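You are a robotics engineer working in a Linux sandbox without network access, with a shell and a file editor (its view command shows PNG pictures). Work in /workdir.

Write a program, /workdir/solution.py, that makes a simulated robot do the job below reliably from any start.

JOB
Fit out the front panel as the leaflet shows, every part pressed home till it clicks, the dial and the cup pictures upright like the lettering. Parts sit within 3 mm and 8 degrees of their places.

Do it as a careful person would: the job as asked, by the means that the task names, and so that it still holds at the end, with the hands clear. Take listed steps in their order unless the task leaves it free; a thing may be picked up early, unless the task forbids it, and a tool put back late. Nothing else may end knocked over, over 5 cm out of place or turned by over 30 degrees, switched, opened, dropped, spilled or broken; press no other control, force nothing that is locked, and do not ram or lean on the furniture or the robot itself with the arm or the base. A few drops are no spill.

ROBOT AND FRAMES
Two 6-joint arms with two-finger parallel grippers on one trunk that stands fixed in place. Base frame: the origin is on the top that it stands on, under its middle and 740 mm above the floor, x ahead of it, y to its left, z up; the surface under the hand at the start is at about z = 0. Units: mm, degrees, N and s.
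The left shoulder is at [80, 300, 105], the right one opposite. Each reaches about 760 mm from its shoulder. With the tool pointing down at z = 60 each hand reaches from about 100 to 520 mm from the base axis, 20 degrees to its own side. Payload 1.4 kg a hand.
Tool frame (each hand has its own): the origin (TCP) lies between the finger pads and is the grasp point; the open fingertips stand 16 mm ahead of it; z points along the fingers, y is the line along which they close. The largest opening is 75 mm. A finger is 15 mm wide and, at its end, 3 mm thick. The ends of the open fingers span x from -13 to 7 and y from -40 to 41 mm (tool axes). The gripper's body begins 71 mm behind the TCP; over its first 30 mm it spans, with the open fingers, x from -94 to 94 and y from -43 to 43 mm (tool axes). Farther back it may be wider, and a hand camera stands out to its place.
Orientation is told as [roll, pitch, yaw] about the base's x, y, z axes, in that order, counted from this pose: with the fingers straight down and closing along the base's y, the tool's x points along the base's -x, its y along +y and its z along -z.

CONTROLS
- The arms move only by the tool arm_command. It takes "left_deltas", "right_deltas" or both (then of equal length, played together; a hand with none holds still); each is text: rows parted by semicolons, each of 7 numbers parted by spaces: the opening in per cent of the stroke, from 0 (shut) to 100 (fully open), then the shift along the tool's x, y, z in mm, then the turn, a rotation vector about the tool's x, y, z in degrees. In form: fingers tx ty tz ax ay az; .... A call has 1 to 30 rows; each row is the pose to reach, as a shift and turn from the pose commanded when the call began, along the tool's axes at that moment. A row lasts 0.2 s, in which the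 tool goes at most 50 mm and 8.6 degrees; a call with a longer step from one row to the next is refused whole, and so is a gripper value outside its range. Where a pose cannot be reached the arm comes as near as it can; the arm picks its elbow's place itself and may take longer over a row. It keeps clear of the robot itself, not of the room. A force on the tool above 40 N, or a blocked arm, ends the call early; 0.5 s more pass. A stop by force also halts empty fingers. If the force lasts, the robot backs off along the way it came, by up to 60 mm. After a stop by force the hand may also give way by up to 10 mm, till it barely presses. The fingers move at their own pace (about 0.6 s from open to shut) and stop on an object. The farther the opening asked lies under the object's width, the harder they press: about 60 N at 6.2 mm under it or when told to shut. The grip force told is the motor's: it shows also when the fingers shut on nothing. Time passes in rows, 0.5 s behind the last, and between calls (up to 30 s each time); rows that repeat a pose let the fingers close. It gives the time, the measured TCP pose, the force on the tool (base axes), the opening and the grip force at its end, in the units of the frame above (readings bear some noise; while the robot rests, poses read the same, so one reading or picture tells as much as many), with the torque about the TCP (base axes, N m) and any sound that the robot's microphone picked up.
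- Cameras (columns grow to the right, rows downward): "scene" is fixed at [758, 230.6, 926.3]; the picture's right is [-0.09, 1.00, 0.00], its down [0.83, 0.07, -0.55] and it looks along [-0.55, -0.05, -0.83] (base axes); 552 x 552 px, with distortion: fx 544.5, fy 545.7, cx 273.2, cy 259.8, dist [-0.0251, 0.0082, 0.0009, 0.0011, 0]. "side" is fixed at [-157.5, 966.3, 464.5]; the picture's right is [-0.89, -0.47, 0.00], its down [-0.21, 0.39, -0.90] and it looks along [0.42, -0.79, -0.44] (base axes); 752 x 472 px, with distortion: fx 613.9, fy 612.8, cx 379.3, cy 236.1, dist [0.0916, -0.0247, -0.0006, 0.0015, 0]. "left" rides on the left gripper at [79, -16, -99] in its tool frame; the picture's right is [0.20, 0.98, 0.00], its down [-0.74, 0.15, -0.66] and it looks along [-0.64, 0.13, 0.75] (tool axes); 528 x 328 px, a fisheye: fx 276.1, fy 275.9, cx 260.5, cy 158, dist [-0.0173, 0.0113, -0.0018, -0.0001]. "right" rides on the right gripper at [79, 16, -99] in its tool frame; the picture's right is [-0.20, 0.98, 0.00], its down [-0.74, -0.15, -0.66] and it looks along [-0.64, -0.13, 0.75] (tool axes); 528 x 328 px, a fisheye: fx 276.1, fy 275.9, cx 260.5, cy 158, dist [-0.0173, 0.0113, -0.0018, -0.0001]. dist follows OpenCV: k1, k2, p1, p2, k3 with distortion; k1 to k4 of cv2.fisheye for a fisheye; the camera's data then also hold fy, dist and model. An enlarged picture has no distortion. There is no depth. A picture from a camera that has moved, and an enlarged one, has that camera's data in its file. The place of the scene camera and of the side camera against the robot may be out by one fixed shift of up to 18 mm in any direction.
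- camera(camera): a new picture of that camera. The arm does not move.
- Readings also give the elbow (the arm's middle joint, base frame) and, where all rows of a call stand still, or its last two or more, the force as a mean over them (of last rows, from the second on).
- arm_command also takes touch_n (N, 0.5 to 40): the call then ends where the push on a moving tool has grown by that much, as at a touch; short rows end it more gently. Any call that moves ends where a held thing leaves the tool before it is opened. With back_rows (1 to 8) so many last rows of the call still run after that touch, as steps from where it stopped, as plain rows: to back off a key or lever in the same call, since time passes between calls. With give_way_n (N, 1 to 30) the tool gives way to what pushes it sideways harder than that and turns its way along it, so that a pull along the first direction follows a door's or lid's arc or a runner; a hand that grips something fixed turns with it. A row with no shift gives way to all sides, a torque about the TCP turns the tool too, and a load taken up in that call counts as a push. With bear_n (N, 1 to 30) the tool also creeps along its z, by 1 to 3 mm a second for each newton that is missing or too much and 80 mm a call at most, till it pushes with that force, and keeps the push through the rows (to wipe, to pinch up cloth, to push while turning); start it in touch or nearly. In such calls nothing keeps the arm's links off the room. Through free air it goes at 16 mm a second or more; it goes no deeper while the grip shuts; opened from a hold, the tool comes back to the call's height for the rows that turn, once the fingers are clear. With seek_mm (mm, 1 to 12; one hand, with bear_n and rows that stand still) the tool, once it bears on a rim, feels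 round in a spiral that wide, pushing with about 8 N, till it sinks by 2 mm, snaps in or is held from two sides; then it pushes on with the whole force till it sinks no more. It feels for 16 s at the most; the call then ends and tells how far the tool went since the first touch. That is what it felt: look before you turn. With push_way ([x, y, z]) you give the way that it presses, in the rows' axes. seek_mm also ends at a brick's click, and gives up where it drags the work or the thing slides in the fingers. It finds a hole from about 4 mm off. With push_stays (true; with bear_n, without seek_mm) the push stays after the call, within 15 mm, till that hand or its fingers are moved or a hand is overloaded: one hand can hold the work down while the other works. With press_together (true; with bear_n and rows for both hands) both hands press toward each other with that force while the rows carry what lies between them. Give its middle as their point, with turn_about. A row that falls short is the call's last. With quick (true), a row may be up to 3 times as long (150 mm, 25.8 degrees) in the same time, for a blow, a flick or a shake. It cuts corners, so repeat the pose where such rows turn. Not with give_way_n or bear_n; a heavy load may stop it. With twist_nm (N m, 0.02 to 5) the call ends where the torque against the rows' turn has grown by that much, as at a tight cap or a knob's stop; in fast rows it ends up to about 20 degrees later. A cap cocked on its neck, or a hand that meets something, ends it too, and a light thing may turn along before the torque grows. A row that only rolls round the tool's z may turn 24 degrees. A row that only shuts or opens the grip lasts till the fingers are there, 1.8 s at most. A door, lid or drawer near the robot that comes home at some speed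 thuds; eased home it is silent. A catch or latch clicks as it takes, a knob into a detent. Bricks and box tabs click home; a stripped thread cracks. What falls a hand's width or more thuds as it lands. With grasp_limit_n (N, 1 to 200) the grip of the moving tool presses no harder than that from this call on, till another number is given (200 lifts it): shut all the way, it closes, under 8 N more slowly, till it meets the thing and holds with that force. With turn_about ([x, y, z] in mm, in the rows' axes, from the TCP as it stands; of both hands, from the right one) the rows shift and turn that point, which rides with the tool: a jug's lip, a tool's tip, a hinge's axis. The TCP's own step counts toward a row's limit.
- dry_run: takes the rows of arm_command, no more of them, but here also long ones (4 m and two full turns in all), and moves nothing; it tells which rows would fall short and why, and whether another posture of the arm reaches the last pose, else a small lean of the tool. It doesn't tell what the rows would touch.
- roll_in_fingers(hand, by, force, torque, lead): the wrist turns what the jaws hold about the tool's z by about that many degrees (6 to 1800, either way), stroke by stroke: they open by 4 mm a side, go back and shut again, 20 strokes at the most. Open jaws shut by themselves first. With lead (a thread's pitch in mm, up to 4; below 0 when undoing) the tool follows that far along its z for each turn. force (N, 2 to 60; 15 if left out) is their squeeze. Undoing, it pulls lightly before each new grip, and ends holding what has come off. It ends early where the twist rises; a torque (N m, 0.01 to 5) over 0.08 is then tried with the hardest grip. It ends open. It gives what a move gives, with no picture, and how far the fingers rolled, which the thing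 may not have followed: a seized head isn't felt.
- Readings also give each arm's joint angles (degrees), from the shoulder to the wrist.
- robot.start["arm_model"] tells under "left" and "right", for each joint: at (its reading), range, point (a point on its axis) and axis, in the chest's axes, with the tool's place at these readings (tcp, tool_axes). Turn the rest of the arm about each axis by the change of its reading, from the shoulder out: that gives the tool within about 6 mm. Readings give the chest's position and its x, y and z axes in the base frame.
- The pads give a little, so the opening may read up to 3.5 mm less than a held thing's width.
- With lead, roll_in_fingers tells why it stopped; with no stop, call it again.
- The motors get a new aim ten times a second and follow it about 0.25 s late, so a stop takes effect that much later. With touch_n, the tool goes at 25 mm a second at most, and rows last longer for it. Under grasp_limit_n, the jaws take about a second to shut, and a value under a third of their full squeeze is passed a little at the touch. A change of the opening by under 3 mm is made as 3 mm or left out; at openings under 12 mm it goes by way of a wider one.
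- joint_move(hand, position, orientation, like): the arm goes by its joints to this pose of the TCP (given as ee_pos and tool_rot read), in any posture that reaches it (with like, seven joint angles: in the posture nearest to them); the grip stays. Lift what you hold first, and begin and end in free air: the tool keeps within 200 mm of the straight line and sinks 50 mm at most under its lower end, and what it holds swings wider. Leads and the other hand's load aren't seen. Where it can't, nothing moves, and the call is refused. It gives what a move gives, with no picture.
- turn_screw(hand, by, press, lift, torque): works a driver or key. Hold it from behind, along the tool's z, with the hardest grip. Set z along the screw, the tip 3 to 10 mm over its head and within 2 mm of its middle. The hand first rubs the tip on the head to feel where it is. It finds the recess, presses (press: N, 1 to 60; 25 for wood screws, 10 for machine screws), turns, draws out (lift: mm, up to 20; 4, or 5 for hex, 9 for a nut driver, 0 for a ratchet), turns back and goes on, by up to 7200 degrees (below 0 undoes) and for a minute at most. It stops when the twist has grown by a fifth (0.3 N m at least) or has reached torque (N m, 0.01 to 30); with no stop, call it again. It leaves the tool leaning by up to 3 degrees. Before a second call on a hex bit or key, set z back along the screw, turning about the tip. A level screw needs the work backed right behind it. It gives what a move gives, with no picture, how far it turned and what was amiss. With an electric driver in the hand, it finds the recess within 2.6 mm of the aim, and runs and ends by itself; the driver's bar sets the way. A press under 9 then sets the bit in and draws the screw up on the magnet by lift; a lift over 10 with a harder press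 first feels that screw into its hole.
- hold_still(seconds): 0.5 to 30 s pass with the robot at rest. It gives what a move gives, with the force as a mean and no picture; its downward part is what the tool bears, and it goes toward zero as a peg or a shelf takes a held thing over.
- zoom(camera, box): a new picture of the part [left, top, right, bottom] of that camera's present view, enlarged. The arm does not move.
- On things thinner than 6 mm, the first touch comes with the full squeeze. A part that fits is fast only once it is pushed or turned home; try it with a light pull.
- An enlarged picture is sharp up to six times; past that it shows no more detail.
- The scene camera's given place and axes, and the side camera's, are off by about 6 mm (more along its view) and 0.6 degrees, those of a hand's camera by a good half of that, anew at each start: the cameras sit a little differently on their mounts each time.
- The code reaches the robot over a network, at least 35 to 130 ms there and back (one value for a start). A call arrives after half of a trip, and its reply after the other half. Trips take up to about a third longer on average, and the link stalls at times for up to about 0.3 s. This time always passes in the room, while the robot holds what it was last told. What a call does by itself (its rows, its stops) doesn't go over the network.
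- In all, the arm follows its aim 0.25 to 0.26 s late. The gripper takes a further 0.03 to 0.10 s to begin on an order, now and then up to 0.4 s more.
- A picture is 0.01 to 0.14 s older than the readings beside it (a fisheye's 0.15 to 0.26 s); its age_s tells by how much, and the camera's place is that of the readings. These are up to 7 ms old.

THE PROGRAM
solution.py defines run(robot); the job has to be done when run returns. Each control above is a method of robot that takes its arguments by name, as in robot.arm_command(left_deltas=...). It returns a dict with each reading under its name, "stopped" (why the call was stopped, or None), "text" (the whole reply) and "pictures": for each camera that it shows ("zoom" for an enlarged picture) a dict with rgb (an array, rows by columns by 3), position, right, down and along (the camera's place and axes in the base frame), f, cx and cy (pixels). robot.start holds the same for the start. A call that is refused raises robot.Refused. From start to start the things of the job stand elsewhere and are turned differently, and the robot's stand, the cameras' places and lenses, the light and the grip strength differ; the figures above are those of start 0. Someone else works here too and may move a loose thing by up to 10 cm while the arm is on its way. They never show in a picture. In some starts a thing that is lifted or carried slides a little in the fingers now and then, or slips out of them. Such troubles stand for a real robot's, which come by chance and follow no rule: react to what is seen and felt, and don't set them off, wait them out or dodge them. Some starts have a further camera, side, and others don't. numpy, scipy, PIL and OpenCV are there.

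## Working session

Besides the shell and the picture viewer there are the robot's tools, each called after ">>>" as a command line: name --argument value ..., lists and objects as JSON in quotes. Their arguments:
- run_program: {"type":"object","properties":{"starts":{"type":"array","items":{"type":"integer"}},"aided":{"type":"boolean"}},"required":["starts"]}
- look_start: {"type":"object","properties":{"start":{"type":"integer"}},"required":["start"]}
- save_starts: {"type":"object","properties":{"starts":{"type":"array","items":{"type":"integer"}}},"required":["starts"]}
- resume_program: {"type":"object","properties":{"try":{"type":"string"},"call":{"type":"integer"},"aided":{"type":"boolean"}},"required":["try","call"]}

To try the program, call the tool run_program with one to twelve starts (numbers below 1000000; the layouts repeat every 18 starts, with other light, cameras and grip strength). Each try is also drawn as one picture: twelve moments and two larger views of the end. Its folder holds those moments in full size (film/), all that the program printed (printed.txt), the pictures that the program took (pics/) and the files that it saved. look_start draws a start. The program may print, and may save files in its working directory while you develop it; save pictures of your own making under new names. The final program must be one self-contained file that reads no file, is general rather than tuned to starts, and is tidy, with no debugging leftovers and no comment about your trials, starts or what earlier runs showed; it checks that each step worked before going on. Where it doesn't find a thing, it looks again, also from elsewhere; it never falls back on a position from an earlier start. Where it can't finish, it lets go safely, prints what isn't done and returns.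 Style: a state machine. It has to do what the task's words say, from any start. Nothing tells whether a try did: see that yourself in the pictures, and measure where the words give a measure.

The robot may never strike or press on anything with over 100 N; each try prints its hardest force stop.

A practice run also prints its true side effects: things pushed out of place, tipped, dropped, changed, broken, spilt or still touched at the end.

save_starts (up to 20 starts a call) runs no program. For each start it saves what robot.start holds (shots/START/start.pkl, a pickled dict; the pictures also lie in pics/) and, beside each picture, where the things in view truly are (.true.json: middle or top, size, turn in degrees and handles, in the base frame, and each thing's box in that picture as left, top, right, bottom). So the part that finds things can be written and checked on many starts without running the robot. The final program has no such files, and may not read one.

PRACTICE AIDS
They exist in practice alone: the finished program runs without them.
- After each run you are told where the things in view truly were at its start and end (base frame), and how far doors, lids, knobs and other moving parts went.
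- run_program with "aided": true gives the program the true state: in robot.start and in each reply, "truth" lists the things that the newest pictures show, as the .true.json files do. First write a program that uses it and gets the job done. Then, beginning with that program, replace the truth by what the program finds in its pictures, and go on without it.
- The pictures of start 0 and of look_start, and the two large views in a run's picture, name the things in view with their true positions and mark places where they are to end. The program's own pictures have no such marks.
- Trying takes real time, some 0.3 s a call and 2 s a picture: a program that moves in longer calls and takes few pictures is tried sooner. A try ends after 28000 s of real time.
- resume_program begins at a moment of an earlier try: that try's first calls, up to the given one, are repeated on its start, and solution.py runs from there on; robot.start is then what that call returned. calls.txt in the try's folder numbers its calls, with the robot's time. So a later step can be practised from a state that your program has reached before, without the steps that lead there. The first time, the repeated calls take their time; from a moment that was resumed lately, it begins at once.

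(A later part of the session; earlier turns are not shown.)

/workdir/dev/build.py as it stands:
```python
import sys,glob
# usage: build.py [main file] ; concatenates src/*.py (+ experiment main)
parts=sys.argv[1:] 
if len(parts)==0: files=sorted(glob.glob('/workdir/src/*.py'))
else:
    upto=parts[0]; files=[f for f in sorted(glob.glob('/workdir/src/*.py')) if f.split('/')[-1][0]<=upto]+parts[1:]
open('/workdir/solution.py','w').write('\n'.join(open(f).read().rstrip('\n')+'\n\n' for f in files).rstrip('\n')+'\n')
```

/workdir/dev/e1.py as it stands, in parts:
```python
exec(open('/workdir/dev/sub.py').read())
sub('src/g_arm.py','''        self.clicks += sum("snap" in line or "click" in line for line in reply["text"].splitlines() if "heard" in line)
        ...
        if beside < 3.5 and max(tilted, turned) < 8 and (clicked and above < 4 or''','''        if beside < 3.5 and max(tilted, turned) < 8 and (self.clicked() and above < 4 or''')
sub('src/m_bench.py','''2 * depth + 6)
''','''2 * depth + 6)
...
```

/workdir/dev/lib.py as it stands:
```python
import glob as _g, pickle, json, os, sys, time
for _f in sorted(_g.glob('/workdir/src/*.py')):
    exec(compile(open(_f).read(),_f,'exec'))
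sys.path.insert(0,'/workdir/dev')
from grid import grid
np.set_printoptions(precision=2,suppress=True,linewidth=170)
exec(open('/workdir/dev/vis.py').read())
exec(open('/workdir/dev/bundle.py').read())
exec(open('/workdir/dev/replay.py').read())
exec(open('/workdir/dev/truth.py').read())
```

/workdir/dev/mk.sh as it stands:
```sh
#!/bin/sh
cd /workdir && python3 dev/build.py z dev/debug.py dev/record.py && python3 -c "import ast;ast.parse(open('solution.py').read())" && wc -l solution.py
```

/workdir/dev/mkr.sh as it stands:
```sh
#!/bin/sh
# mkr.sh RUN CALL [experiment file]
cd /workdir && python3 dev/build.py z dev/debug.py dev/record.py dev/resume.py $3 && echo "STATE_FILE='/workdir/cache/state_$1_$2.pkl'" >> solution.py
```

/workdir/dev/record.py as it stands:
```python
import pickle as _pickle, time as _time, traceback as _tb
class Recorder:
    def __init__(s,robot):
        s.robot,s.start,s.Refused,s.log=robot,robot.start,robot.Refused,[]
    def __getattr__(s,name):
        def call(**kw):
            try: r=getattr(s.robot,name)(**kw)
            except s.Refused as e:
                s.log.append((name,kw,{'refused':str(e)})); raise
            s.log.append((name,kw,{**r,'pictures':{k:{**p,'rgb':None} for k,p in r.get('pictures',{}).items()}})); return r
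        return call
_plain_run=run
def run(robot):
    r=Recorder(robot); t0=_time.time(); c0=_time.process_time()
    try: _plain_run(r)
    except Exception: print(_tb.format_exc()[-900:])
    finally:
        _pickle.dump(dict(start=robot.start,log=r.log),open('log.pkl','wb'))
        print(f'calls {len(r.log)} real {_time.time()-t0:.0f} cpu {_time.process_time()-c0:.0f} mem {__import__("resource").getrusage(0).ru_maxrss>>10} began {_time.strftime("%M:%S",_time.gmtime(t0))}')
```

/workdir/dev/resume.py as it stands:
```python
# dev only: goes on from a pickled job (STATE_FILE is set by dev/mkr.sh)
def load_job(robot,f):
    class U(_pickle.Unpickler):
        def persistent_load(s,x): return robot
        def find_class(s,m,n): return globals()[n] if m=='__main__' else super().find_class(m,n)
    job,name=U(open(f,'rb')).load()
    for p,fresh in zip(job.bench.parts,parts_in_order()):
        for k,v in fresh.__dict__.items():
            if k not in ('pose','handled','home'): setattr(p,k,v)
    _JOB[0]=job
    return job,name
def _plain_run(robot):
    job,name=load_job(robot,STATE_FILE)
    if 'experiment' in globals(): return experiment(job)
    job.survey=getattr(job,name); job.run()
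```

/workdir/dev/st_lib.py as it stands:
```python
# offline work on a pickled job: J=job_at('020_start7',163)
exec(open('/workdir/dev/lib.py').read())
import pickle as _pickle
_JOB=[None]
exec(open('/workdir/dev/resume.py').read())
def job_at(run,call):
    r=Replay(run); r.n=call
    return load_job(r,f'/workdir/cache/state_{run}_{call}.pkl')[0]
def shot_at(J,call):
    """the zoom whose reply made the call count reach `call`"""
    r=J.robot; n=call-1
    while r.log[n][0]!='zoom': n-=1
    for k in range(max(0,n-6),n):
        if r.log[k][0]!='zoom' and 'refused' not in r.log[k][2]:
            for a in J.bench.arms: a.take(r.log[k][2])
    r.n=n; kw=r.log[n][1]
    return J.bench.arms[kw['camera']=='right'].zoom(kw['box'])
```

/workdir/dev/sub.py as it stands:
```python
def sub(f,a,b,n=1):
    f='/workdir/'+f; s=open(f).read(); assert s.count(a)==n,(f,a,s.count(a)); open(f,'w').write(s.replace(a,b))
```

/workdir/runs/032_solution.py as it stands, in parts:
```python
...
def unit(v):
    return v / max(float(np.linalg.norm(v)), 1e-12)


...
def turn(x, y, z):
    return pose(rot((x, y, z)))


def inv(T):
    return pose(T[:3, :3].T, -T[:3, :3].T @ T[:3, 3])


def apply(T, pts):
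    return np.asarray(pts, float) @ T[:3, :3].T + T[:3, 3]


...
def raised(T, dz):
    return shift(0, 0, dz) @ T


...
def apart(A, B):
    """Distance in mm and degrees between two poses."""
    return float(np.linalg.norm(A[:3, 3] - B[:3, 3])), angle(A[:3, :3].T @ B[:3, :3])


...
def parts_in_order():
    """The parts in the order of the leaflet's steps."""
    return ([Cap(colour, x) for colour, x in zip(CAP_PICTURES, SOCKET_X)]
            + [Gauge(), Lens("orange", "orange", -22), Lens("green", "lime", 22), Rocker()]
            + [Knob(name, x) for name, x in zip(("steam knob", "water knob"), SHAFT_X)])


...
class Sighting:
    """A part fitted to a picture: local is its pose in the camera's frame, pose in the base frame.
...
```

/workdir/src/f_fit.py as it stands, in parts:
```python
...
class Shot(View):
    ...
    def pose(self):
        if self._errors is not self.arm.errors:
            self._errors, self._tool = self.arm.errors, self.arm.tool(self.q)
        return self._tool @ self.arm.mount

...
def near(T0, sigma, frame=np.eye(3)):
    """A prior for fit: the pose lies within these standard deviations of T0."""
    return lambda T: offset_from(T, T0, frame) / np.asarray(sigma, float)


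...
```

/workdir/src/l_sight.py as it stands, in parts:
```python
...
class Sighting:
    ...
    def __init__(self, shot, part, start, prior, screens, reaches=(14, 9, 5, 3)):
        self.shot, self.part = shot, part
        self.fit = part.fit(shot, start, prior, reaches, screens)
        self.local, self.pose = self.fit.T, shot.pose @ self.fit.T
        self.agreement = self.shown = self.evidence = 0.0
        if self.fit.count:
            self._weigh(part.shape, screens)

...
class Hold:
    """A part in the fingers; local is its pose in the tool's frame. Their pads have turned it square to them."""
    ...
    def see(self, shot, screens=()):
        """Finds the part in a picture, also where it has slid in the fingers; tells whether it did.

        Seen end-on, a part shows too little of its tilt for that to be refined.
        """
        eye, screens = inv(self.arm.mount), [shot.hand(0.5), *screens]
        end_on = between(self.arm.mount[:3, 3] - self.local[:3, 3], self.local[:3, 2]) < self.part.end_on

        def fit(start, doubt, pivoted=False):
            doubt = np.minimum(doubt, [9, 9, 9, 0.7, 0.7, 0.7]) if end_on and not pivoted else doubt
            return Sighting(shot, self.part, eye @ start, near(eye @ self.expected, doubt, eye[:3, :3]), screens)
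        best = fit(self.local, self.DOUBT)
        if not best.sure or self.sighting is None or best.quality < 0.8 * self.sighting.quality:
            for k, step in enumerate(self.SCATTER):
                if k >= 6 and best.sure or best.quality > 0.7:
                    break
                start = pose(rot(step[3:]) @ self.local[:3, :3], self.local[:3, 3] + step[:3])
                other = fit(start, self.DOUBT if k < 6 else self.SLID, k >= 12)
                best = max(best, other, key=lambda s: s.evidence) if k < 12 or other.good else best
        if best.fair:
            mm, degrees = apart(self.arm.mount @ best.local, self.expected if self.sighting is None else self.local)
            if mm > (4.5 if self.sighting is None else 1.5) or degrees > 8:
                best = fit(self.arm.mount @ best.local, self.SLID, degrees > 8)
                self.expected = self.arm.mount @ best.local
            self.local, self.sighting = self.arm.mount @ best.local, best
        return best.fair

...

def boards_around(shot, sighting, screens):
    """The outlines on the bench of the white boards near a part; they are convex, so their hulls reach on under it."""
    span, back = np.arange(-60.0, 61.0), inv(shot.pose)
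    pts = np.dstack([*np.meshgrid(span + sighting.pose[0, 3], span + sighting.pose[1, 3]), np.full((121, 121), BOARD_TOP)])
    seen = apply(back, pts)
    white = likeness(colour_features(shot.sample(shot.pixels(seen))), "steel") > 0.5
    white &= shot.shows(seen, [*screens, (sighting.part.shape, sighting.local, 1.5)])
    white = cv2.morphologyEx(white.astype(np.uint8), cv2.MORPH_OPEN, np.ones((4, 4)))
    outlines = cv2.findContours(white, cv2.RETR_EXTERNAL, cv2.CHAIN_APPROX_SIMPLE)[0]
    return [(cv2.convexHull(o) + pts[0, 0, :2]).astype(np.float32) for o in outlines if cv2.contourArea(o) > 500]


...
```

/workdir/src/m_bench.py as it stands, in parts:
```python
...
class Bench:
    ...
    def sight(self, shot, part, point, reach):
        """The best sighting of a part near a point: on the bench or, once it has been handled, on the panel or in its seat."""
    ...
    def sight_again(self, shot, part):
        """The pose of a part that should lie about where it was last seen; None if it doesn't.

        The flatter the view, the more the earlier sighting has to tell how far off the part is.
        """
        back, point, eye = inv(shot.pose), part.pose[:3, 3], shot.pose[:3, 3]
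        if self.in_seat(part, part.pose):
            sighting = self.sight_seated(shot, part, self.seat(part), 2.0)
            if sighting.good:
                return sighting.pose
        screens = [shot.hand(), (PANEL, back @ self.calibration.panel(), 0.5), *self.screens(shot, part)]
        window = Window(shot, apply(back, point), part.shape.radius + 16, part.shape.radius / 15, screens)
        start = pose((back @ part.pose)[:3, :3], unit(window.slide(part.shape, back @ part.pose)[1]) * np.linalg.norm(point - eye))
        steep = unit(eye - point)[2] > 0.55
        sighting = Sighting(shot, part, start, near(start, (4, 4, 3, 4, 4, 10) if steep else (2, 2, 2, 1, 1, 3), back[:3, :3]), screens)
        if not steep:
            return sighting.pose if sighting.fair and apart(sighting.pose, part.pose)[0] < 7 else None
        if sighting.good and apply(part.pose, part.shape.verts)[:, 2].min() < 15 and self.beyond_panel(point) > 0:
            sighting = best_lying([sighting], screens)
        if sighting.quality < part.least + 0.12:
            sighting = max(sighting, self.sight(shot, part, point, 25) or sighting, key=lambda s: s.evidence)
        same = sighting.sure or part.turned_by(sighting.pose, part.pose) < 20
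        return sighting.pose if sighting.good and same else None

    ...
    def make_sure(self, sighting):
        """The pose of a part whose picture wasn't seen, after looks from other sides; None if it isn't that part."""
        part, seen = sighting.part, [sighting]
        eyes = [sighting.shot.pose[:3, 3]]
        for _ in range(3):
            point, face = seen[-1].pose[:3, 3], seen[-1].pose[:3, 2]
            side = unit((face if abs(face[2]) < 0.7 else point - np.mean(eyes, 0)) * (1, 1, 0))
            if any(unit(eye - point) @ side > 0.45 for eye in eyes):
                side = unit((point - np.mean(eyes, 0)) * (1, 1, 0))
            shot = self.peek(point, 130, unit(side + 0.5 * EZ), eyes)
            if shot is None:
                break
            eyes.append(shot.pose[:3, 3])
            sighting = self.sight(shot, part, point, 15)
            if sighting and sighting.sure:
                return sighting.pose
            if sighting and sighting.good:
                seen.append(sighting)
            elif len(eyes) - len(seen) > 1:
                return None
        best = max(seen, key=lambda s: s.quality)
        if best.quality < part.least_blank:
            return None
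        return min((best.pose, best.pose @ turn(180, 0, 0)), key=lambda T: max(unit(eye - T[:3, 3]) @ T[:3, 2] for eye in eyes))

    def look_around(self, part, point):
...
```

```bash
cd /workdir && tail -4 /tmp/bash_jobs.1000/91c591c51128/stdout; sed -n '/^def near/,/^class Dial/p' src/f_fit.py | head -30; cat > dev/ev_sure.py <<'E'
exec(open('/workdir/dev/st_lib.py').read())
np.set_printoptions(precision=1,suppress=True,linewidth=170)
def load(f):
    class U(_pickle.Unpickler):
        def persistent_load(s,x): return None
        def find_class(s,m,n): return globals()[n] if m=='__main__' else super().find_class(m,n)
    return U(open(f,'rb')).load()
PARTS={p.name:p for p in parts_in_order()}
CUBE=[turn(0,0,a)@t for t in (turn(0,0,0),turn(180,0,0),turn(90,0,0),turn(-90,0,0),turn(0,90,0),turn(0,-90,0)) for a in (0,)]
CUBE=[t@turn(0,0,a) for t in CUBE for a in (0,90)]
def name(T): 
    up=T[2,:3]; k=np.abs(up).argmax()
    return ('xyz'[k]+'up' if k<2 else 'upright' if up[2]>0 else 'z down')+(f'/{np.degrees(np.arctan2(T[1,2],T[0,2])):.0f}' if k<2 else f'/x{np.degrees(np.arctan2(T[1,0],T[0,0]))%180:.0f}')
if __name__=='__main__':
  for f in sorted(_g.glob('/workdir/cache/sure_*.pkl')):
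    for e in load(f):
        part=PARTS[e['part']]
        if e['result'] is None: print(f[20:-4],e['call'],e['part'],'None',len(e['views'])); continue
        seen=[]
        for shot,T,scr in e['views']:
            back=inv(shot.pose); s=Sighting(shot,part,back@T,near(back@T,(1,1,1,1,1,1),back[:3,:3]),scr,(3,)); s.screens=scr; seen.append(s)
        sure=seen[-1].sure
        use=seen[:-1] if sure else seen
        if not use: continue
        best=max(use,key=lambda s:s.quality); t0=time.time()
        rows=[]
        for C in CUBE:
            R=(best.pose@C)[:3,:3]; ev=[]
            for s in use:
                back=inv(s.shot.pose); start=back@pose(R,s.pose[:3,3])
                ev.append(Sighting(s.shot,part,start,near(start,(5,5,5,1.5,1.5,5),back[:3,:3]),s.screens,(8,5,4,3)).evidence)
            rows.append((sum(ev),name(pose(R)),np.round(ev)))
        rows.sort(key=lambda r:-r[0])
        print(f[20:-4],e['call'],e['part'],'SURE' if sure else '','was',name(e['result']),'|',' ; '.join(f'{n} {v:.0f}' for v,n,_ in rows[:3]),f'n{len(use)} {time.time()-t0:.1f}s')
E
python3 dev/ev_sure.py
```

```text
026_start64 [(116, 'white cap', 3), (140, 'white cap', 4), (164, 'white cap', 2)]
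030_start109 [(139, 'white cap', 3), (146, 'white cap', 1), (153, 'white cap', 3)]
Not fitted: gauge, orange lens, green lens, rocker, steam knob, water knob
027_start61 [(101, 'blue cap', 2), (149, 'white cap', 3), (158, 'white cap', 4), (168, 'white cap', 3)]
def near(T0, sigma, frame=np.eye(3)):
    """A prior for fit: the pose lies within these standard deviations of T0."""
    return lambda T: offset_from(T, T0, frame) / np.asarray(sigma, float)


class Fit:
    """A shape's pose T in the frame of a camera, fitted to one or more pictures that it took from one place.

    support is the share of the shape's visible edges that the pictures bear out, the near ones above all; count is their number.
    """

    def __init__(self, shots, shape, T, prior, reaches, step, screens=()):
        self.T, self.support, self.count, self.cov = T, 0.0, 0, np.eye(6) * 1e4
        for reach in reaches:
            self.matches = [m for m in (Matches(s, shape, self.T, reach, step, screens) for s in shots) if len(m.pts)]
            if sum(len(m.pts) for m in self.matches) < 8:
                return
            for _ in range(3):
                self._improve(prior, reach)
        r = np.concatenate([m.residuals(self.T)[0] for m in self.matches])
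        w = np.concatenate([m.weight for m in self.matches])
        nearness = np.concatenate([apply(self.T, m.pts)[:, 2] ** -2.0 for m in self.matches])
        self.count, self.support = len(r), float(np.average(np.minimum(1.0, w / 0.5) * np.exp(-0.5 * (r / 1.2) ** 2), weights=nearness))

    @property
    def merit(self):
        return self.support * self.count / (self.count + 30.0)

    def _improve(self, prior, reach):
        r, J = (np.concatenate(x) for x in zip(*[m.residuals(self.T) for m in self.matches]))
026_start63 109 red cap  was xup/171 | xup/-9 2636 ; xup/171 2415 ; yup/-9 1419 n4 0.6s
026_start63 126 white cap SURE was yup/-157 | yup/-157 880 ; yup/23 875 ; xup/-157 869 n1 0.1s
026_start63 301 red cap  was z down/x63 | z down/x63 3216 ; xup/153 1502 ; upright/x63 1490 n4 0.7s
026_start63 326 red cap  was z down/x66 | z down/x66 3346 ; xup/-24 1625 ; upright/x66 1598 n4 0.7s
026_start63 351 red cap SURE was xup/53 | xup/52 643 ; xup/-128 631 ; yup/52 349 n1 0.2s
026_start64 116 white cap  was yup/18 | yup/-162 2386 ; yup/18 2155 ; xup/-162 1879 n3 0.5s
026_start64 140 white cap  was z down/x63 | z down/x63 3814 ; upright/x63 2058 ; z down/x153 1910 n4 0.6s
026_start64 164 white cap SURE was yup/90 | yup/90 952 ; yup/-90 662 ; z down/x0 630 n1 0.1s
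027_start61 101 blue cap SURE was xup/121 | xup/123 697 ; z down/x33 349 ; xup/33 320 n1 0.1s
027_start61 149 white cap None 3
027_start61 158 white cap None 4
027_start61 168 white cap None 3
027_start79 102 blue cap SURE was xup/121 | xup/122 690 ; z down/x32 352 ; yup/122 297 n1 0.2s
027_start79 140 white cap None 3
027_start79 146 white cap None 4
027_start79 153 white cap None 3
029_start115 100 blue cap SURE was xup/121 | xup/121 676 ; z down/x31 350 ; yup/121 304 n1 0.2s
029_start81 103 red cap  was xup/-9 | xup/-9 2687 ; xup/171 2151 ; yup/-9 1084 n4 0.6s
029_start81 129 white cap SURE was yup/-156 | yup/-156 718 ; yup/24 657 ; xup/-156 535 n1 0.2s
029_start81 282 red cap  was xup/-9 | xup/-9 2658 ; xup/171 2269 ; yup/-9 1112 n4 0.7s
029_start81 311 red cap SURE was xup/-92 | xup/-92 877 ; xup/88 603 ; z down/x178 345 n1 0.2s
029_start82 112 white cap SURE was yup/-163 | yup/-163 823 ; xup/-163 740 ; yup/17 673 n1 0.2s
029_start82 129 white cap SURE was yup/152 | yup/152 702 ; yup/-28 698 ; xup/152 528 n1 0.2s
029_start97 98 blue cap SURE was xup/121 | xup/122 629 ; z down/x32 304 ; yup/122 275 n1 0.2s
029_start97 144 white cap None 2
029_start97 154 white cap None 3
029_start97 162 white cap None 1
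030_start109 139 white cap None 3
030_start109 146 white cap None 1
030_start109 153 white cap None 3
032_start133 121 blue cap SURE was xup/121 | xup/122 693 ; z down/x32 354 ; yup/122 325 n1 0.2s
032_start133 151 white cap SURE was upright/x166 | upright/x166 842 ; z down/x166 652 ; yup/-104 403 n1 0.2s
032_start135 103 red cap  was xup/171 | xup/-9 2244 ; xup/171 2033 ; yup/-9 953 n4 0.6s
032_start135 120 white cap SURE was yup/-157 | yup/24 796 ; yup/-156 790 ; xup/-156 657 n1 0.2s
032_start135 301 red cap  was z down/x38 | z down/x38 3244 ; xup/-52 1743 ; xup/128 1661 n4 0.7s
032_start135 311 red cap  was z down/x40 | z down/x38 3298 ; xup/-52 1700 ; xup/128 1667 n4 0.8s
032_start135 337 red cap  was z down/x50 | z down/x50 2998 ; xup/140 1364 ; xup/-40 1288 n4 0.8s
032_start135 364 red cap  was z down/x69 | z down/x69 2535 ; yup/-21 1454 ; yup/159 1320 n4 0.8s
032_start135 374 red cap  was xup/-22 | z down/x69 3019 ; xup/-21 1433 ; upright/x69 1305 n4 0.8s
032_start135 393 red cap  was xup/162 | z down/x72 2351 ; xup/-18 1014 ; xup/162 970 n4 0.7s
032_start135 404 red cap  was z down/x72 | z down/x71 3078 ; xup/-19 1636 ; xup/161 1348 n4 0.8s
032_start135 429 red cap SURE was xup/-117 | xup/-117 1437 ; xup/63 1176 ; yup/-117 720 n2 0.4s
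```

```bash
cd /workdir && cp -r src src_032_backup && python3 - <<'E'
exec(open('dev/sub.py').read())
sub('src/l_sight.py','''        self.shot, self.part = shot, part
        self.fit = part.fit''','''        self.shot, self.part, self.screens = shot, part, screens
        self.fit = part.fit''')
sub('src/l_sight.py','''        if not best.sure or self.sighting is None or best.quality < 0.8 * self.sighting.quality:
            for k, step in enumerate(self.SCATTER):
                if k >= 6 and best.sure or best.quality > 0.7:
''','''        blank = not best.readable
        if not best.sure or self.sighting is None or best.quality < 0.8 * self.sighting.quality:
            for k, step in enumerate(self.SCATTER):
                if k >= 6 and (best.good if blank else best.sure) or best.quality > 0.7:
''')
sub('src/l_sight.py','''def boards_around(shot, sighting, screens):''','''QUARTER_TURNS = [turn(*way) @ turn(0, 0, spin) for spin in (0, 90)
                 for way in ((0, 0, 0), (180, 0, 0), (90, 0, 0), (-90, 0, 0), (0, 90, 0), (0, -90, 0))]


def agreed(sightings):
    """One blank side of a part looks like another: the quarter turn of the best sighting that all the pictures bear out."""
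    best = max(sightings, key=lambda s: s.quality)

    def evidence(T, seen):
        back = inv(seen.shot.pose)
        start = back @ pose(T[:3, :3], seen.pose[:3, 3])
        prior = near(start, (5, 5, 5, 1.5, 1.5, 5), back[:3, :3])
        return Sighting(seen.shot, seen.part, start, prior, seen.screens, (8, 5, 4, 3)).evidence
    T = max(best.pose @ QUARTER_TURNS, key=lambda T: sum(evidence(T, seen) for seen in sightings))
    return raised(T, apply(best.pose, best.part.shape.verts)[:, 2].min() - apply(T, best.part.shape.verts)[:, 2].min())


def boards_around(shot, sighting, screens):''')
sub('src/m_bench.py','''        best = max(seen, key=lambda s: s.quality)
        if best.quality < part.least_blank:
            return None
        return min((best.pose, best.pose @ turn(180, 0, 0)), key=lambda T: max(unit(eye - T[:3, 3]) @ T[:3, 2] for eye in eyes))
''','''        return agreed(seen) if max(s.quality for s in seen) > part.least_blank else None
''')
sub('src/m_bench.py','''        if sighting.quality < part.least + 0.12:
            sighting = max(sighting, self.sight(shot, part, point, 25) or sighting, key=lambda s: s.evidence)
''','''        other = sighting.quality < part.least + 0.12 and self.sight(shot, part, point, 25)
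        if other and other.evidence > sighting.evidence and (other.sure or not sighting.good):
            sighting = other
''')
E
cat > dev/x_flip2.py <<'E'
exec(open('/workdir/dev/ev_sure.py').read().split("if __name__")[0])
for f in sorted(_g.glob('/workdir/cache/sure_*.pkl')):
    for e in load(f):
        part=PARTS[e['part']]
        if e['result'] is None: continue
        seen=[Sighting(shot,part,inv(shot.pose)@T,near(inv(shot.pose)@T,(1,1,1,1,1,1),inv(shot.pose)[:3,:3]),scr,(3,)) for shot,T,scr in e['views']]
        if not seen[-1].sure:
            T=agreed(seen); print(f[20:-4],e['call'],name(T),T[:3,3])
for call in (289,325,354,419):
    J=job_at('032_start135',call); arm=J.arm
    shot=shot_at(J,call); tool=arm.tool
    arm.tool=lambda *a,**k: J.picked
    h=Hold(arm,J.part); del arm.tool
    print(call,'prior',name(J.part.pose),'old',name(J.picked@J.hold.local),apart(J.hold.local,h.local),end=' ')
    before=h.local; r=h.see(shot); print('new',r,round(h.sighting.quality,2),apart(before,h.local))
E
python3 dev/x_flip2.py; awk 'length>136' src/*.py
```

```text
026_start63 109 xup/-9 [437.6  69.3   6.8]
026_start63 301 z down/x63 [ 385.1 -515.7    7.7]
026_start63 326 z down/x66 [ 382.1 -519.1    7.9]
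026_start64 116 yup/-162 [304.9 238.9  10.2]
026_start64 140 z down/x63 [275.4 387.2   9.9]
029_start81 103 xup/-9 [434.9  66.3   9.9]
029_start81 282 xup/-9 [437.3  68.7   7.1]
032_start135 103 xup/-9 [438.   69.6   7.4]
032_start135 301 z down/x38 [ 382.7 -523.1    4.9]
032_start135 311 z down/x38 [ 380.5 -524.3    9.2]
032_start135 337 z down/x50 [ 383.3 -517.9    5.5]
032_start135 364 z down/x69 [ 379.4 -515.     8.5]
032_start135 374 z down/x69 [ 379.4 -513.     6.1]
032_start135 393 z down/x72 [ 375.2 -512.8    9.6]
032_start135 404 z down/x71 [ 378.7 -512.7    6.3]
289 prior xup/170 old xup/169 (1.468283002212639, 1.9812745255197608) new True 0.3 (1.5711729133409318, 2.394005727212558)
325 prior z down/x38 old xup/39 (3.002960480797072, 67.52350003539705) new True 0.31 (0.12478037470266688, 0.66107123394787)
354 prior z down/x51 old xup/-128 (1.8945688767935904, 66.46152175274594) new True 0.52 (0.5650495615147783, 0.4139462303524637)
419 prior z down/x71 old z down/x71 (0.4063109175125487, 1.1391399161382318) new True 0.61 (0.3261359355608278, 0.8438425081474268)
```

```bash
cd /workdir && sed -i 's/(best.good if blank else best.sure)/(best.fair if blank else best.sure)/' src/l_sight.py && dev/mkr.sh 032_start135 320 && cp solution.py runs/033_solution.py
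```

```text
(no output)
```

>>> resume_program --try "032_start135" --call 320

```text
start 135: the program ran to its end; ended at 1266 s after 319 calls; force stops 0; side effects: none; picture: runs/033_start135/film.png
truly, at the start (base frame, mm): front panel middle [200.0, -54.0, 27.0], turned -96.0 degrees; white button cap middle [297.0, 221.0, 10.0], turned 114.0 degrees; yellow button cap middle [342.0, 15.0, 17.0], turned -122.0 degrees; green button cap middle [458.0, 250.0, 9.0], turned -145.0 degrees; blue button cap middle [396.0, 150.0, 17.0], turned 123.0 degrees; red button cap middle [438.0, 69.0, 11.0], turned 131.0 degrees; panel gauge middle [237.0, -404.0, 18.0], turned -152.0 degrees; green pilot lens middle [312.0, -110.0, 16.0], turned -41.0 degrees; orange pilot lens middle [419.0, 0.0, 15.0], turned -24.0 degrees; mains rocker middle [313.0, -44.0, 13.0], turned -89.0 degrees; walnut knob middle [171.0, 252.0, 14.0], turned 79.0 degrees; walnut knob middle [365.0, -402.0, 14.0], turned 96.0 degrees; kitting board middle [355.0, -205.0, 15.0], turned -90.0 degrees; kitting board middle [366.0, 120.0, 4.0], turned -88.0 degrees; leaflet middle [555.0, -109.0, 133.0], turned -92.0 degrees; brass union nut middle [534.0, -547.0, 12.0], turned -91.0 degrees
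truly, at the end (base frame, mm): front panel middle [200.0, -54.0, 27.0], turned -96.0 degrees; white button cap middle [207.0, 13.0, 43.0], turned -95.0 degrees; yellow button cap middle [204.0, -18.0, 43.0], turned -96.0 degrees; green button cap middle [201.0, -49.0, 43.0], turned -96.0 degrees; blue button cap middle [198.0, -80.0, 43.0], turned -96.0 degrees; red button cap middle [195.0, -110.0, 43.0], turned -95.0 degrees; panel gauge middle [213.0, 71.0, 28.0], turned -96.0 degrees; green pilot lens middle [212.0, -155.0, 31.0], turned -34.0 degrees; orange pilot lens middle [168.0, -151.0, 31.0], turned 53.0 degrees; mains rocker middle [186.0, -195.0, 31.0], turned 84.0 degrees; walnut knob middle [219.0, 135.0, 54.0], turned -15.0 degrees; walnut knob middle [181.0, -243.0, 54.0], turned 63.0 degrees
All parts are fitted.
calls 319 real 686 cpu 37 mem 505 began 24:28
```

```bash
cd /workdir && dev/st 033_start135 | cut -c1-250; dev/lg 033_start135 "pick|plan|again|sight|hold|Blocked" 0 90 | cut -c1-150 | head -40; dev/mk.sh && cp solution.py runs/034_solution.py
```

```text
gras carr look set_ seek appr gras carr look carr look set_ seek appr gras carr alig inse alig inse *snap chec 
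88 [gauge right] ok
120 [orange lens] appr gras carr alig inse chec pres *snap chec 
159 [green lens] appr gras carr alig inse chec pres *snap chec 
198 [rocker right] appr gras carr look set_ seek appr gras carr alig inse chec pres *snap chec 
257 [steam knob] ok
291 [water knob] ok
318 [right t] fini repo 

5 hold True s0.50 a0.96 q0.31 sh0.9 w 19.00 off [0.1 0. 0.1 0.3 -0.4 -0.2] at [2.2 0. 18.5] v1
5 plan stop tilt 42.95 [389.8 -505.7 27.5] rel 0.00
7 hold True s0.68 a0.92 q0.40 sh0.9 w 19.00 off [0. 0. 0.2 0.2 -0.5 -0.1] at [2.1 0. 18.6] v2
15 sight red cap [384.6 -515. 13.5] s0.62 a0.84 q0.41 sh1.0 [384.1 -513.6 10.1] up [1. -0. 0.] v3
18 sight red cap [384.1 -513.6 10.1] s0.64 a0.86 q0.45 sh1.0 [377.5 -515.3 10.4] up [1. 0. -0.] v4
18 pick right tilt 26.21 y -0.00 [375.3 -524.4 24.8] open 34.00
20 sight red cap [377.5 -515.3 10.4] s0.55 a0.95 q0.37 sh1.0 [381.6 -512.5 10.9] up [1. 0. 0.] v5
20 again [381.6 -512.5 10.9] moved [4.1 2.9 0.4 -0.2 0. -0.8] v6
20 pick right tilt 25.98 y -0.00 [379.3 -521.4 25.3] open 34.00
30 hold True s0.73 a0.95 q0.44 sh0.9 w 19.00 off [1. -0. 0.2 0.4 -3.2 -0.3] at [3.5 -0. 17.3] v7
30 plan stop tilt 45.27 [373.3 -516.1 25.1] rel 0.00
32 hold True s0.44 a0.82 q0.23 sh0.9 w 19.00 off [0. 0. 0. 0. 0. 0.] at [1.2 0.1 18.4] v8
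32 plan stop tilt 35.39 [373.6 -516.1 25.7] rel 0.00
34 hold True s0.70 a0.89 q0.41 sh0.9 w 19.00 off [-0.5 0.1 0.1 0.3 3.3 -0.1] at [0.7 0.1 18.5] v9
44 sight red cap [383.4 -516.2 11.5] s0.81 a0.91 q0.60 sh1.0 [379.6 -519.6 8.1] up [0. -0. 1.] v10
44 pick right tilt 0.64 y 0.01 [381.7 -519.8 25.1] open 34.00
46 again [378. -518.8 7.3] moved [-1.6 0.8 -0.7 -0.4 -0.1 -1.5] v11
46 pick right tilt 0.22 y 0.00 [380. -518.9 24.3] open 34.00
54 hold True s0.73 a0.84 q0.47 sh0.9 w 18.80 off [-0.1 0.1 0.6 0.5 -0.9 0.2] at [2.1 0.1 19.3] v12
54 plan seat tilt 0.80 [193.8 -111.5 62. ] rel 0.00
88 pick right tilt 1.26 y -0.02 [235. -406.8 39.9] open 68.00
90 again [234.7 -405.4 17.6] moved [0.1 -0.5 1.3 0.4 -0.6 -0.2] v21
90 pick right tilt 0.54 y -0.01 [235.4 -407.4 41.1] open 68.00
2676 solution.py
```

```bash
cd /workdir && python3 dev/build.py && python3 -c "import ast;ast.parse(open('solution.py').read())" && cp solution.py runs/034_solution.py && cp solution.py final_candidate.py && wc -l solution.py && md5sum solution.py && awk 'length>136' solution.py; tail -5 solution.py; grep -n -E "_say|_wrap|STATE_FILE|pickle|open\(" solution.py; ls runs | grep -E "start(153|154|151|156|152|147)$"
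```

```text
2581 solution.py
dfb3eef7135edf2d4e39da161f6eb105  solution.py
        print("Not fitted: " + ", ".join(undone) if undone else "All parts are fitted.")


def run(robot):
    Job(robot).run()
```

>>> run_program --starts '[153,154,151,156,152,147]'

```text
start 153: the program ran to its end; ended at 1369 s after 732 calls; force stops 0; side effects: none; picture: runs/034_start153/film.png
truly, at the start (base frame, mm): front panel middle [200.0, -54.0, 27.0], turned -96.0 degrees; white button cap middle [297.0, 221.0, 10.0], turned 114.0 degrees; yellow button cap middle [342.0, 15.0, 17.0], turned -122.0 degrees; green button cap middle [458.0, 250.0, 9.0], turned -145.0 degrees; blue button cap middle [396.0, 150.0, 17.0], turned 123.0 degrees; red button cap middle [438.0, 69.0, 11.0], turned 131.0 degrees; panel gauge middle [237.0, -404.0, 18.0], turned -152.0 degrees; green pilot lens middle [312.0, -110.0, 16.0], turned -41.0 degrees; orange pilot lens middle [419.0, 0.0, 15.0], turned -24.0 degrees; mains rocker middle [313.0, -44.0, 13.0], turned -89.0 degrees; walnut knob middle [171.0, 252.0, 14.0], turned 79.0 degrees; walnut knob middle [365.0, -402.0, 14.0], turned 96.0 degrees; kitting board middle [355.0, -205.0, 15.0], turned -90.0 degrees; kitting board middle [366.0, 120.0, 4.0], turned -88.0 degrees; leaflet middle [555.0, -109.0, 133.0], turned -92.0 degrees; brass union nut middle [534.0, -547.0, 12.0], turned -91.0 degrees
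truly, at the end (base frame, mm): front panel middle [200.0, -53.0, 27.0], turned -96.0 degrees; white button cap middle [206.0, 13.0, 43.0], turned -96.0 degrees; yellow button cap middle [203.0, -17.0, 43.0], turned -96.0 degrees; green button cap middle [200.0, -48.0, 43.0], turned -95.0 degrees; blue button cap middle [197.0, -79.0, 43.0], turned -96.0 degrees; red button cap middle [194.0, -110.0, 43.0], turned 84.0 degrees; panel gauge middle [212.0, 71.0, 28.0], turned -96.0 degrees; green pilot lens middle [212.0, -155.0, 31.0], turned -57.0 degrees; orange pilot lens middle [168.0, -151.0, 31.0], turned 51.0 degrees; mains rocker middle [185.0, -195.0, 31.0], turned -94.0 degrees; walnut knob middle [219.0, 136.0, 54.0], turned 33.0 degrees; walnut knob middle [181.0, -242.0, 54.0], turned 70.0 degrees
All parts are fitted.

start 154: the program ran to its end; ended at 1035 s after 546 calls; force stops 0; side effects: none; picture: runs/034_start154/film.png
truly, at the start (base frame, mm): front panel middle [234.0, -10.0, 27.0], turned -88.0 degrees; white button cap middle [306.0, 236.0, 10.0], turned 107.0 degrees; yellow button cap middle [359.0, 61.0, 17.0], turned 74.0 degrees; green button cap middle [474.0, 58.0, 9.0], turned 125.0 degrees; blue button cap middle [116.0, 171.0, 9.0], turned -177.0 degrees; red button cap middle [220.0, 302.0, 9.0], turned -165.0 degrees; panel gauge middle [439.0, -203.0, 23.0], turned -136.0 degrees; green pilot lens middle [472.0, -1.0, 8.0], turned 124.0 degrees; orange pilot lens middle [442.0, -69.0, 8.0], turned 44.0 degrees; mains rocker middle [335.0, -312.0, 13.0], turned 97.0 degrees; walnut knob middle [409.0, 331.0, 14.0], turned 166.0 degrees; walnut knob middle [231.0, -309.0, 14.0], turned 90.0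 degrees; kitting board middle [377.0, 147.0, 4.0], turned -88.0 degrees; kitting board middle [380.0, -126.0, 15.0], turned -90.0 degrees; leaflet middle [622.0, 85.0, 133.0], turned -90.0 degrees; parts bin middle [640.0, -530.0, 30.0], turned -90.0 degrees
truly, at the end (base frame, mm): front panel middle [232.0, -11.0, 27.0], turned -88.0 degrees; white button cap middle [230.0, 56.0, 43.0], turned -88.0 degrees; yellow button cap middle [231.0, 25.0, 43.0], turned -88.0 degrees; green button cap middle [232.0, -6.0, 43.0], turned -88.0 degrees; blue button cap middle [233.0, -37.0, 43.0], turned -88.0 degrees; red button cap middle [234.0, -68.0, 43.0], turned -88.0 degrees; panel gauge middle [229.0, 114.0, 28.0], turned -88.0 degrees; green pilot lens middle [258.0, -110.0, 31.0], turned -58.0 degrees; orange pilot lens middle [214.0, -112.0, 31.0], turned 140.0 degrees; mains rocker middle [237.0, -153.0, 31.0], turned -88.0 degrees; walnut knob middle [226.0, 179.0, 54.0], turned 81.0 degrees; walnut knob middle [238.0, -201.0, 54.0], turned 63.0 degrees
All parts are fitted.

start 151: the program ran to its end; ended at 1216 s after 669 calls; force stops 0; side effects: none; picture: runs/034_start151/film.png
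truly, at the start (base frame, mm): front panel middle [303.0, 228.0, 27.0], turned 62.0 degrees; white button cap middle [601.0, 414.0, 9.0], turned -15.0 degrees; yellow button cap middle [713.0, 219.0, 9.0], turned -12.0 degrees; green button cap middle [524.0, 60.0, 12.0], turned 126.0 degrees; blue button cap middle [496.0, 227.0, 11.0], turned 121.0 degrees; red button cap middle [473.0, 1.0, 9.0], turned -80.0 degrees; panel gauge middle [250.0, -148.0, 22.0], turned -119.0 degrees; green pilot lens middle [393.0, -71.0, 8.0], turned 79.0 degrees; orange pilot lens middle [552.0, 257.0, 16.0], turned -72.0 degrees; mains rocker middle [148.0, -113.0, 13.0], turned -49.0 degrees; walnut knob middle [535.0, 392.0, 14.0], turned -174.0 degrees; walnut knob middle [140.0, -13.0, 14.0], turned 0.0 degrees; brass union nut middle [203.0, -411.0, 12.0], turned -136.0 degrees; brass union nut middle [229.0, -438.0, 12.0], turned 117.0 degrees; kitting board middle [546.0, 182.0, 4.0], turned -131.0 degrees; brass union nut middle [180.0, -435.0, 12.0], turned -60.0 degrees
truly, at the end (base frame, mm): front panel middle [301.0, 228.0, 27.0], turned 62.0 degrees; white button cap middle [269.0, 169.0, 43.0], turned 62.0 degrees; yellow button cap middle [284.0, 196.0, 43.0], turned 62.0 degrees; green button cap middle [298.0, 224.0, 43.0], turned 62.0 degrees; blue button cap middle [313.0, 251.0, 43.0], turned 62.0 degrees; red button cap middle [328.0, 279.0, 43.0], turned 62.0 degrees; panel gauge middle [242.0, 118.0, 28.0], turned 64.0 degrees; green pilot lens middle [328.0, 327.0, 31.0], turned 89.0 degrees; orange pilot lens middle [367.0, 306.0, 31.0], turned 139.0 degrees; mains rocker middle [367.0, 354.0, 31.0], turned -118.0 degrees; walnut knob middle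 [390.0, 396.0, 54.0], turned -54.0 degrees; walnut knob middle [212.0, 60.0, 54.0], turned -174.0 degrees; brass union nut middle [157.0, -458.0, 12.0], turned 86.0 degrees; brass union nut middle [180.0, -435.0, 12.0], turned -60.0 degrees; brass union nut middle [203.0, -411.0, 12.0], turned -136.0 degrees; parts bin middle [219.0, -474.0, 30.0], turned -135.0 degrees
All parts are fitted.

start 156: the program ran to its end; ended at 874 s after 483 calls; force stops 0; side effects: none; picture: runs/034_start156/film.png
truly, at the start (base frame, mm): front panel middle [246.0, 2.0, 27.0], turned 84.0 degrees; white button cap middle [236.0, 375.0, 9.0], turned 35.0 degrees; yellow button cap middle [468.0, 346.0, 9.0], turned -34.0 degrees; green button cap middle [484.0, 2.0, 9.0], turned -77.0 degrees; blue button cap middle [401.0, 322.0, 9.0], turned 24.0 degrees; red button cap middle [422.0, 115.0, 17.0], turned 106.0 degrees; panel gauge middle [381.0, -367.0, 18.0], turned -110.0 degrees; green pilot lens middle [402.0, -214.0, 16.0], turned 125.0 degrees; orange pilot lens middle [472.0, -184.0, 11.0], turned 38.0 degrees; mains rocker middle [318.0, -268.0, 13.0], turned -16.0 degrees; walnut knob middle [178.0, 316.0, 14.0], turned 1.0 degrees; walnut knob middle [144.0, -415.0, 14.0], turned -53.0 degrees; kitting board middle [412.0, -159.0, 15.0], turned -90.0 degrees; kitting board middle [395.0, 120.0, 4.0], turned -91.0 degrees; leaflet middle [631.0, 46.0, 133.0], turned -92.0 degrees; brass union nut middle [584.0, -563.0, 12.0], turned 131.0 degrees
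truly, at the end (base frame, mm): front panel middle [246.0, 1.0, 27.0], turned 84.0 degrees; white button cap middle [239.0, -65.0, 43.0], turned 85.0 degrees; yellow button cap middle [242.0, -34.0, 43.0], turned 83.0 degrees; green button cap middle [245.0, -4.0, 43.0], turned 84.0 degrees; blue button cap middle [248.0, 27.0, 43.0], turned 84.0 degrees; red button cap middle [252.0, 58.0, 43.0], turned 84.0 degrees; panel gauge middle [233.0, -123.0, 28.0], turned 84.0 degrees; green pilot lens middle [234.0, 103.0, 31.0], turned -157.0 degrees; orange pilot lens middle [278.0, 99.0, 31.0], turned -96.0 degrees; mains rocker middle [260.0, 143.0, 31.0], turned 85.0 degrees; walnut knob middle [265.0, 190.0, 54.0], turned 173.0 degrees; walnut knob middle [226.0, -188.0, 54.0], turned 24.0 degrees
All parts are fitted.

start 152: the program ran to its end; ended at 939 s after 515 calls; force stops 0; side effects: none; picture: runs/034_start152/film.png
truly, at the start (base frame, mm): front panel middle [202.0, -222.0, 27.0], turned -84.0 degrees; white button cap middle [364.0, 67.0, 9.0], turned 53.0 degrees; yellow button cap middle [447.0, -273.0, 9.0], turned 124.0 degrees; green button cap middle [443.0, -114.0, 17.0], turned 92.0 degrees; blue button cap middle [365.0, -213.0, 17.0], turned -16.0 degrees; red button cap middle [314.0, 85.0, 9.0], turned -2.0 degrees; panel gauge middle [232.0, -578.0, 18.0], turned -167.0 degrees; green pilot lens middle [335.0, -582.0, 8.0], turned -39.0 degrees; orange pilot lens middle [429.0, -437.0, 8.0], turned -58.0 degrees; mains rocker middle [359.0, -475.0, 21.0], turned 40.0 degrees; walnut knob middle [38.0, 84.0, 14.0], turned -165.0 degrees; walnut knob middle [-18.0, -423.0, 14.0], turned 137.0 degrees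; kitting board middle [355.0, -405.0, 15.0], turned -90.0 degrees; leaflet middle [578.0, -278.0, 133.0], turned -91.0 degrees; kitting board middle [394.0, -114.0, 4.0], turned -89.0 degrees
truly, at the end (base frame, mm): front panel middle [201.0, -222.0, 27.0], turned -84.0 degrees; white button cap middle [194.0, -155.0, 43.0], turned -84.0 degrees; yellow button cap middle [197.0, -186.0, 43.0], turned -84.0 degrees; green button cap middle [201.0, -217.0, 43.0], turned -84.0 degrees; blue button cap middle [204.0, -248.0, 43.0], turned -83.0 degrees; red button cap middle [208.0, -279.0, 43.0], turned 96.0 degrees; panel gauge middle [188.0, -98.0, 28.0], turned -84.0 degrees; green pilot lens middle [234.0, -319.0, 31.0], turned -145.0 degrees; orange pilot lens middle [190.0, -324.0, 31.0], turned -115.0 degrees; mains rocker middle [217.0, -363.0, 31.0], turned -84.0 degrees; walnut knob middle [181.0, -33.0, 54.0], turned 171.0 degrees; walnut knob middle [222.0, -411.0, 54.0], turned 174.0 degrees; kitting board middle [355.0, -405.0, 15.0], turned -90.0 degrees
All parts are fitted.

start 147: the program ran to its end; ended at 1078 s after 570 calls; force stops 0; side effects: none; picture: runs/034_start147/film.png
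truly, at the start (base frame, mm): front panel middle [258.0, -18.0, 27.0], turned -93.0 degrees; white button cap middle [475.0, 105.0, 13.0], turned 149.0 degrees; yellow button cap middle [414.0, 169.0, 17.0], turned -159.0 degrees; green button cap middle [220.0, 310.0, 9.0], turned 128.0 degrees; blue button cap middle [57.0, 144.0, 9.0], turned 165.0 degrees; red button cap middle [304.0, 383.0, 9.0], turned -142.0 degrees; panel gauge middle [397.0, -372.0, 18.0], turned 104.0 degrees; green pilot lens middle [186.0, -298.0, 8.0], turned -100.0 degrees; orange pilot lens middle [412.0, 94.0, 16.0], turned -130.0 degrees; mains rocker middle [458.0, -68.0, 17.0], turned 8.0 degrees; walnut knob middle [155.0, 363.0, 14.0], turned -177.0 degrees; walnut knob middle [191.0, -382.0, 14.0], turned -11.0 degrees; kitting board middle [402.0, -153.0, 15.0], turned -89.0 degrees; kitting board middle [415.0, 124.0, 4.0], turned -93.0 degrees; leaflet middle [610.0, -71.0, 133.0], turned -86.0 degrees; parts bin middle [640.0, -530.0, 30.0], turned -90.0 degrees
truly, at the end (base frame, mm): front panel middle [255.0, -16.0, 27.0], turned -93.0 degrees; white button cap middle [259.0, 51.0, 43.0], turned -93.0 degrees; yellow button cap middle [258.0, 20.0, 43.0], turned -93.0 degrees; green button cap middle [256.0, -12.0, 43.0], turned -93.0 degrees; blue button cap middle [254.0, -42.0, 43.0], turned -93.0 degrees; red button cap middle [252.0, -73.0, 43.0], turned 86.0 degrees; panel gauge middle [263.0, 108.0, 28.0], turned -93.0 degrees; green pilot lens middle [272.0, -117.0, 31.0], turned -87.0 degrees; orange pilot lens middle [228.0, -115.0, 31.0], turned 115.0 degrees; mains rocker middle [247.0, -158.0, 31.0], turned -95.0 degrees; walnut knob middle [266.0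, 173.0, 54.0], turned 175.0 degrees; walnut knob middle [244.0, -206.0, 54.0], turned -106.0 degrees
All parts are fitted.
```

```bash
cd /workdir; cmp solution.py final_candidate.py; ls runs/034_start153; head -3 runs/034_start153/calls.txt | cut -c1-250; for r in runs/034_start*; do echo "$r snap $(grep -c snap $r/calls.txt) pop $(grep -c pop $r/calls.txt) left $(grep -c 'left the tool' $r/calls.txt) thud $(grep -c thud $r/calls.txt) stop $(grep -c -i 'stop' $r/calls.txt)"; done
```

```text
calls.txt
film
film.png
pics
printed.txt
solution.py
1 1.0 s joint_move
2 5.4 s arm_command
3 5.5 s zoom
runs/034_start147 snap 0 pop 0 left 0 thud 0 stop 0
runs/034_start151 snap 0 pop 0 left 0 thud 0 stop 0
runs/034_start152 snap 0 pop 0 left 0 thud 0 stop 0
runs/034_start153 snap 0 pop 0 left 0 thud 0 stop 0
runs/034_start154 snap 0 pop 0 left 0 thud 0 stop 0
runs/034_start156 snap 0 pop 0 left 0 thud 0 stop 0
```

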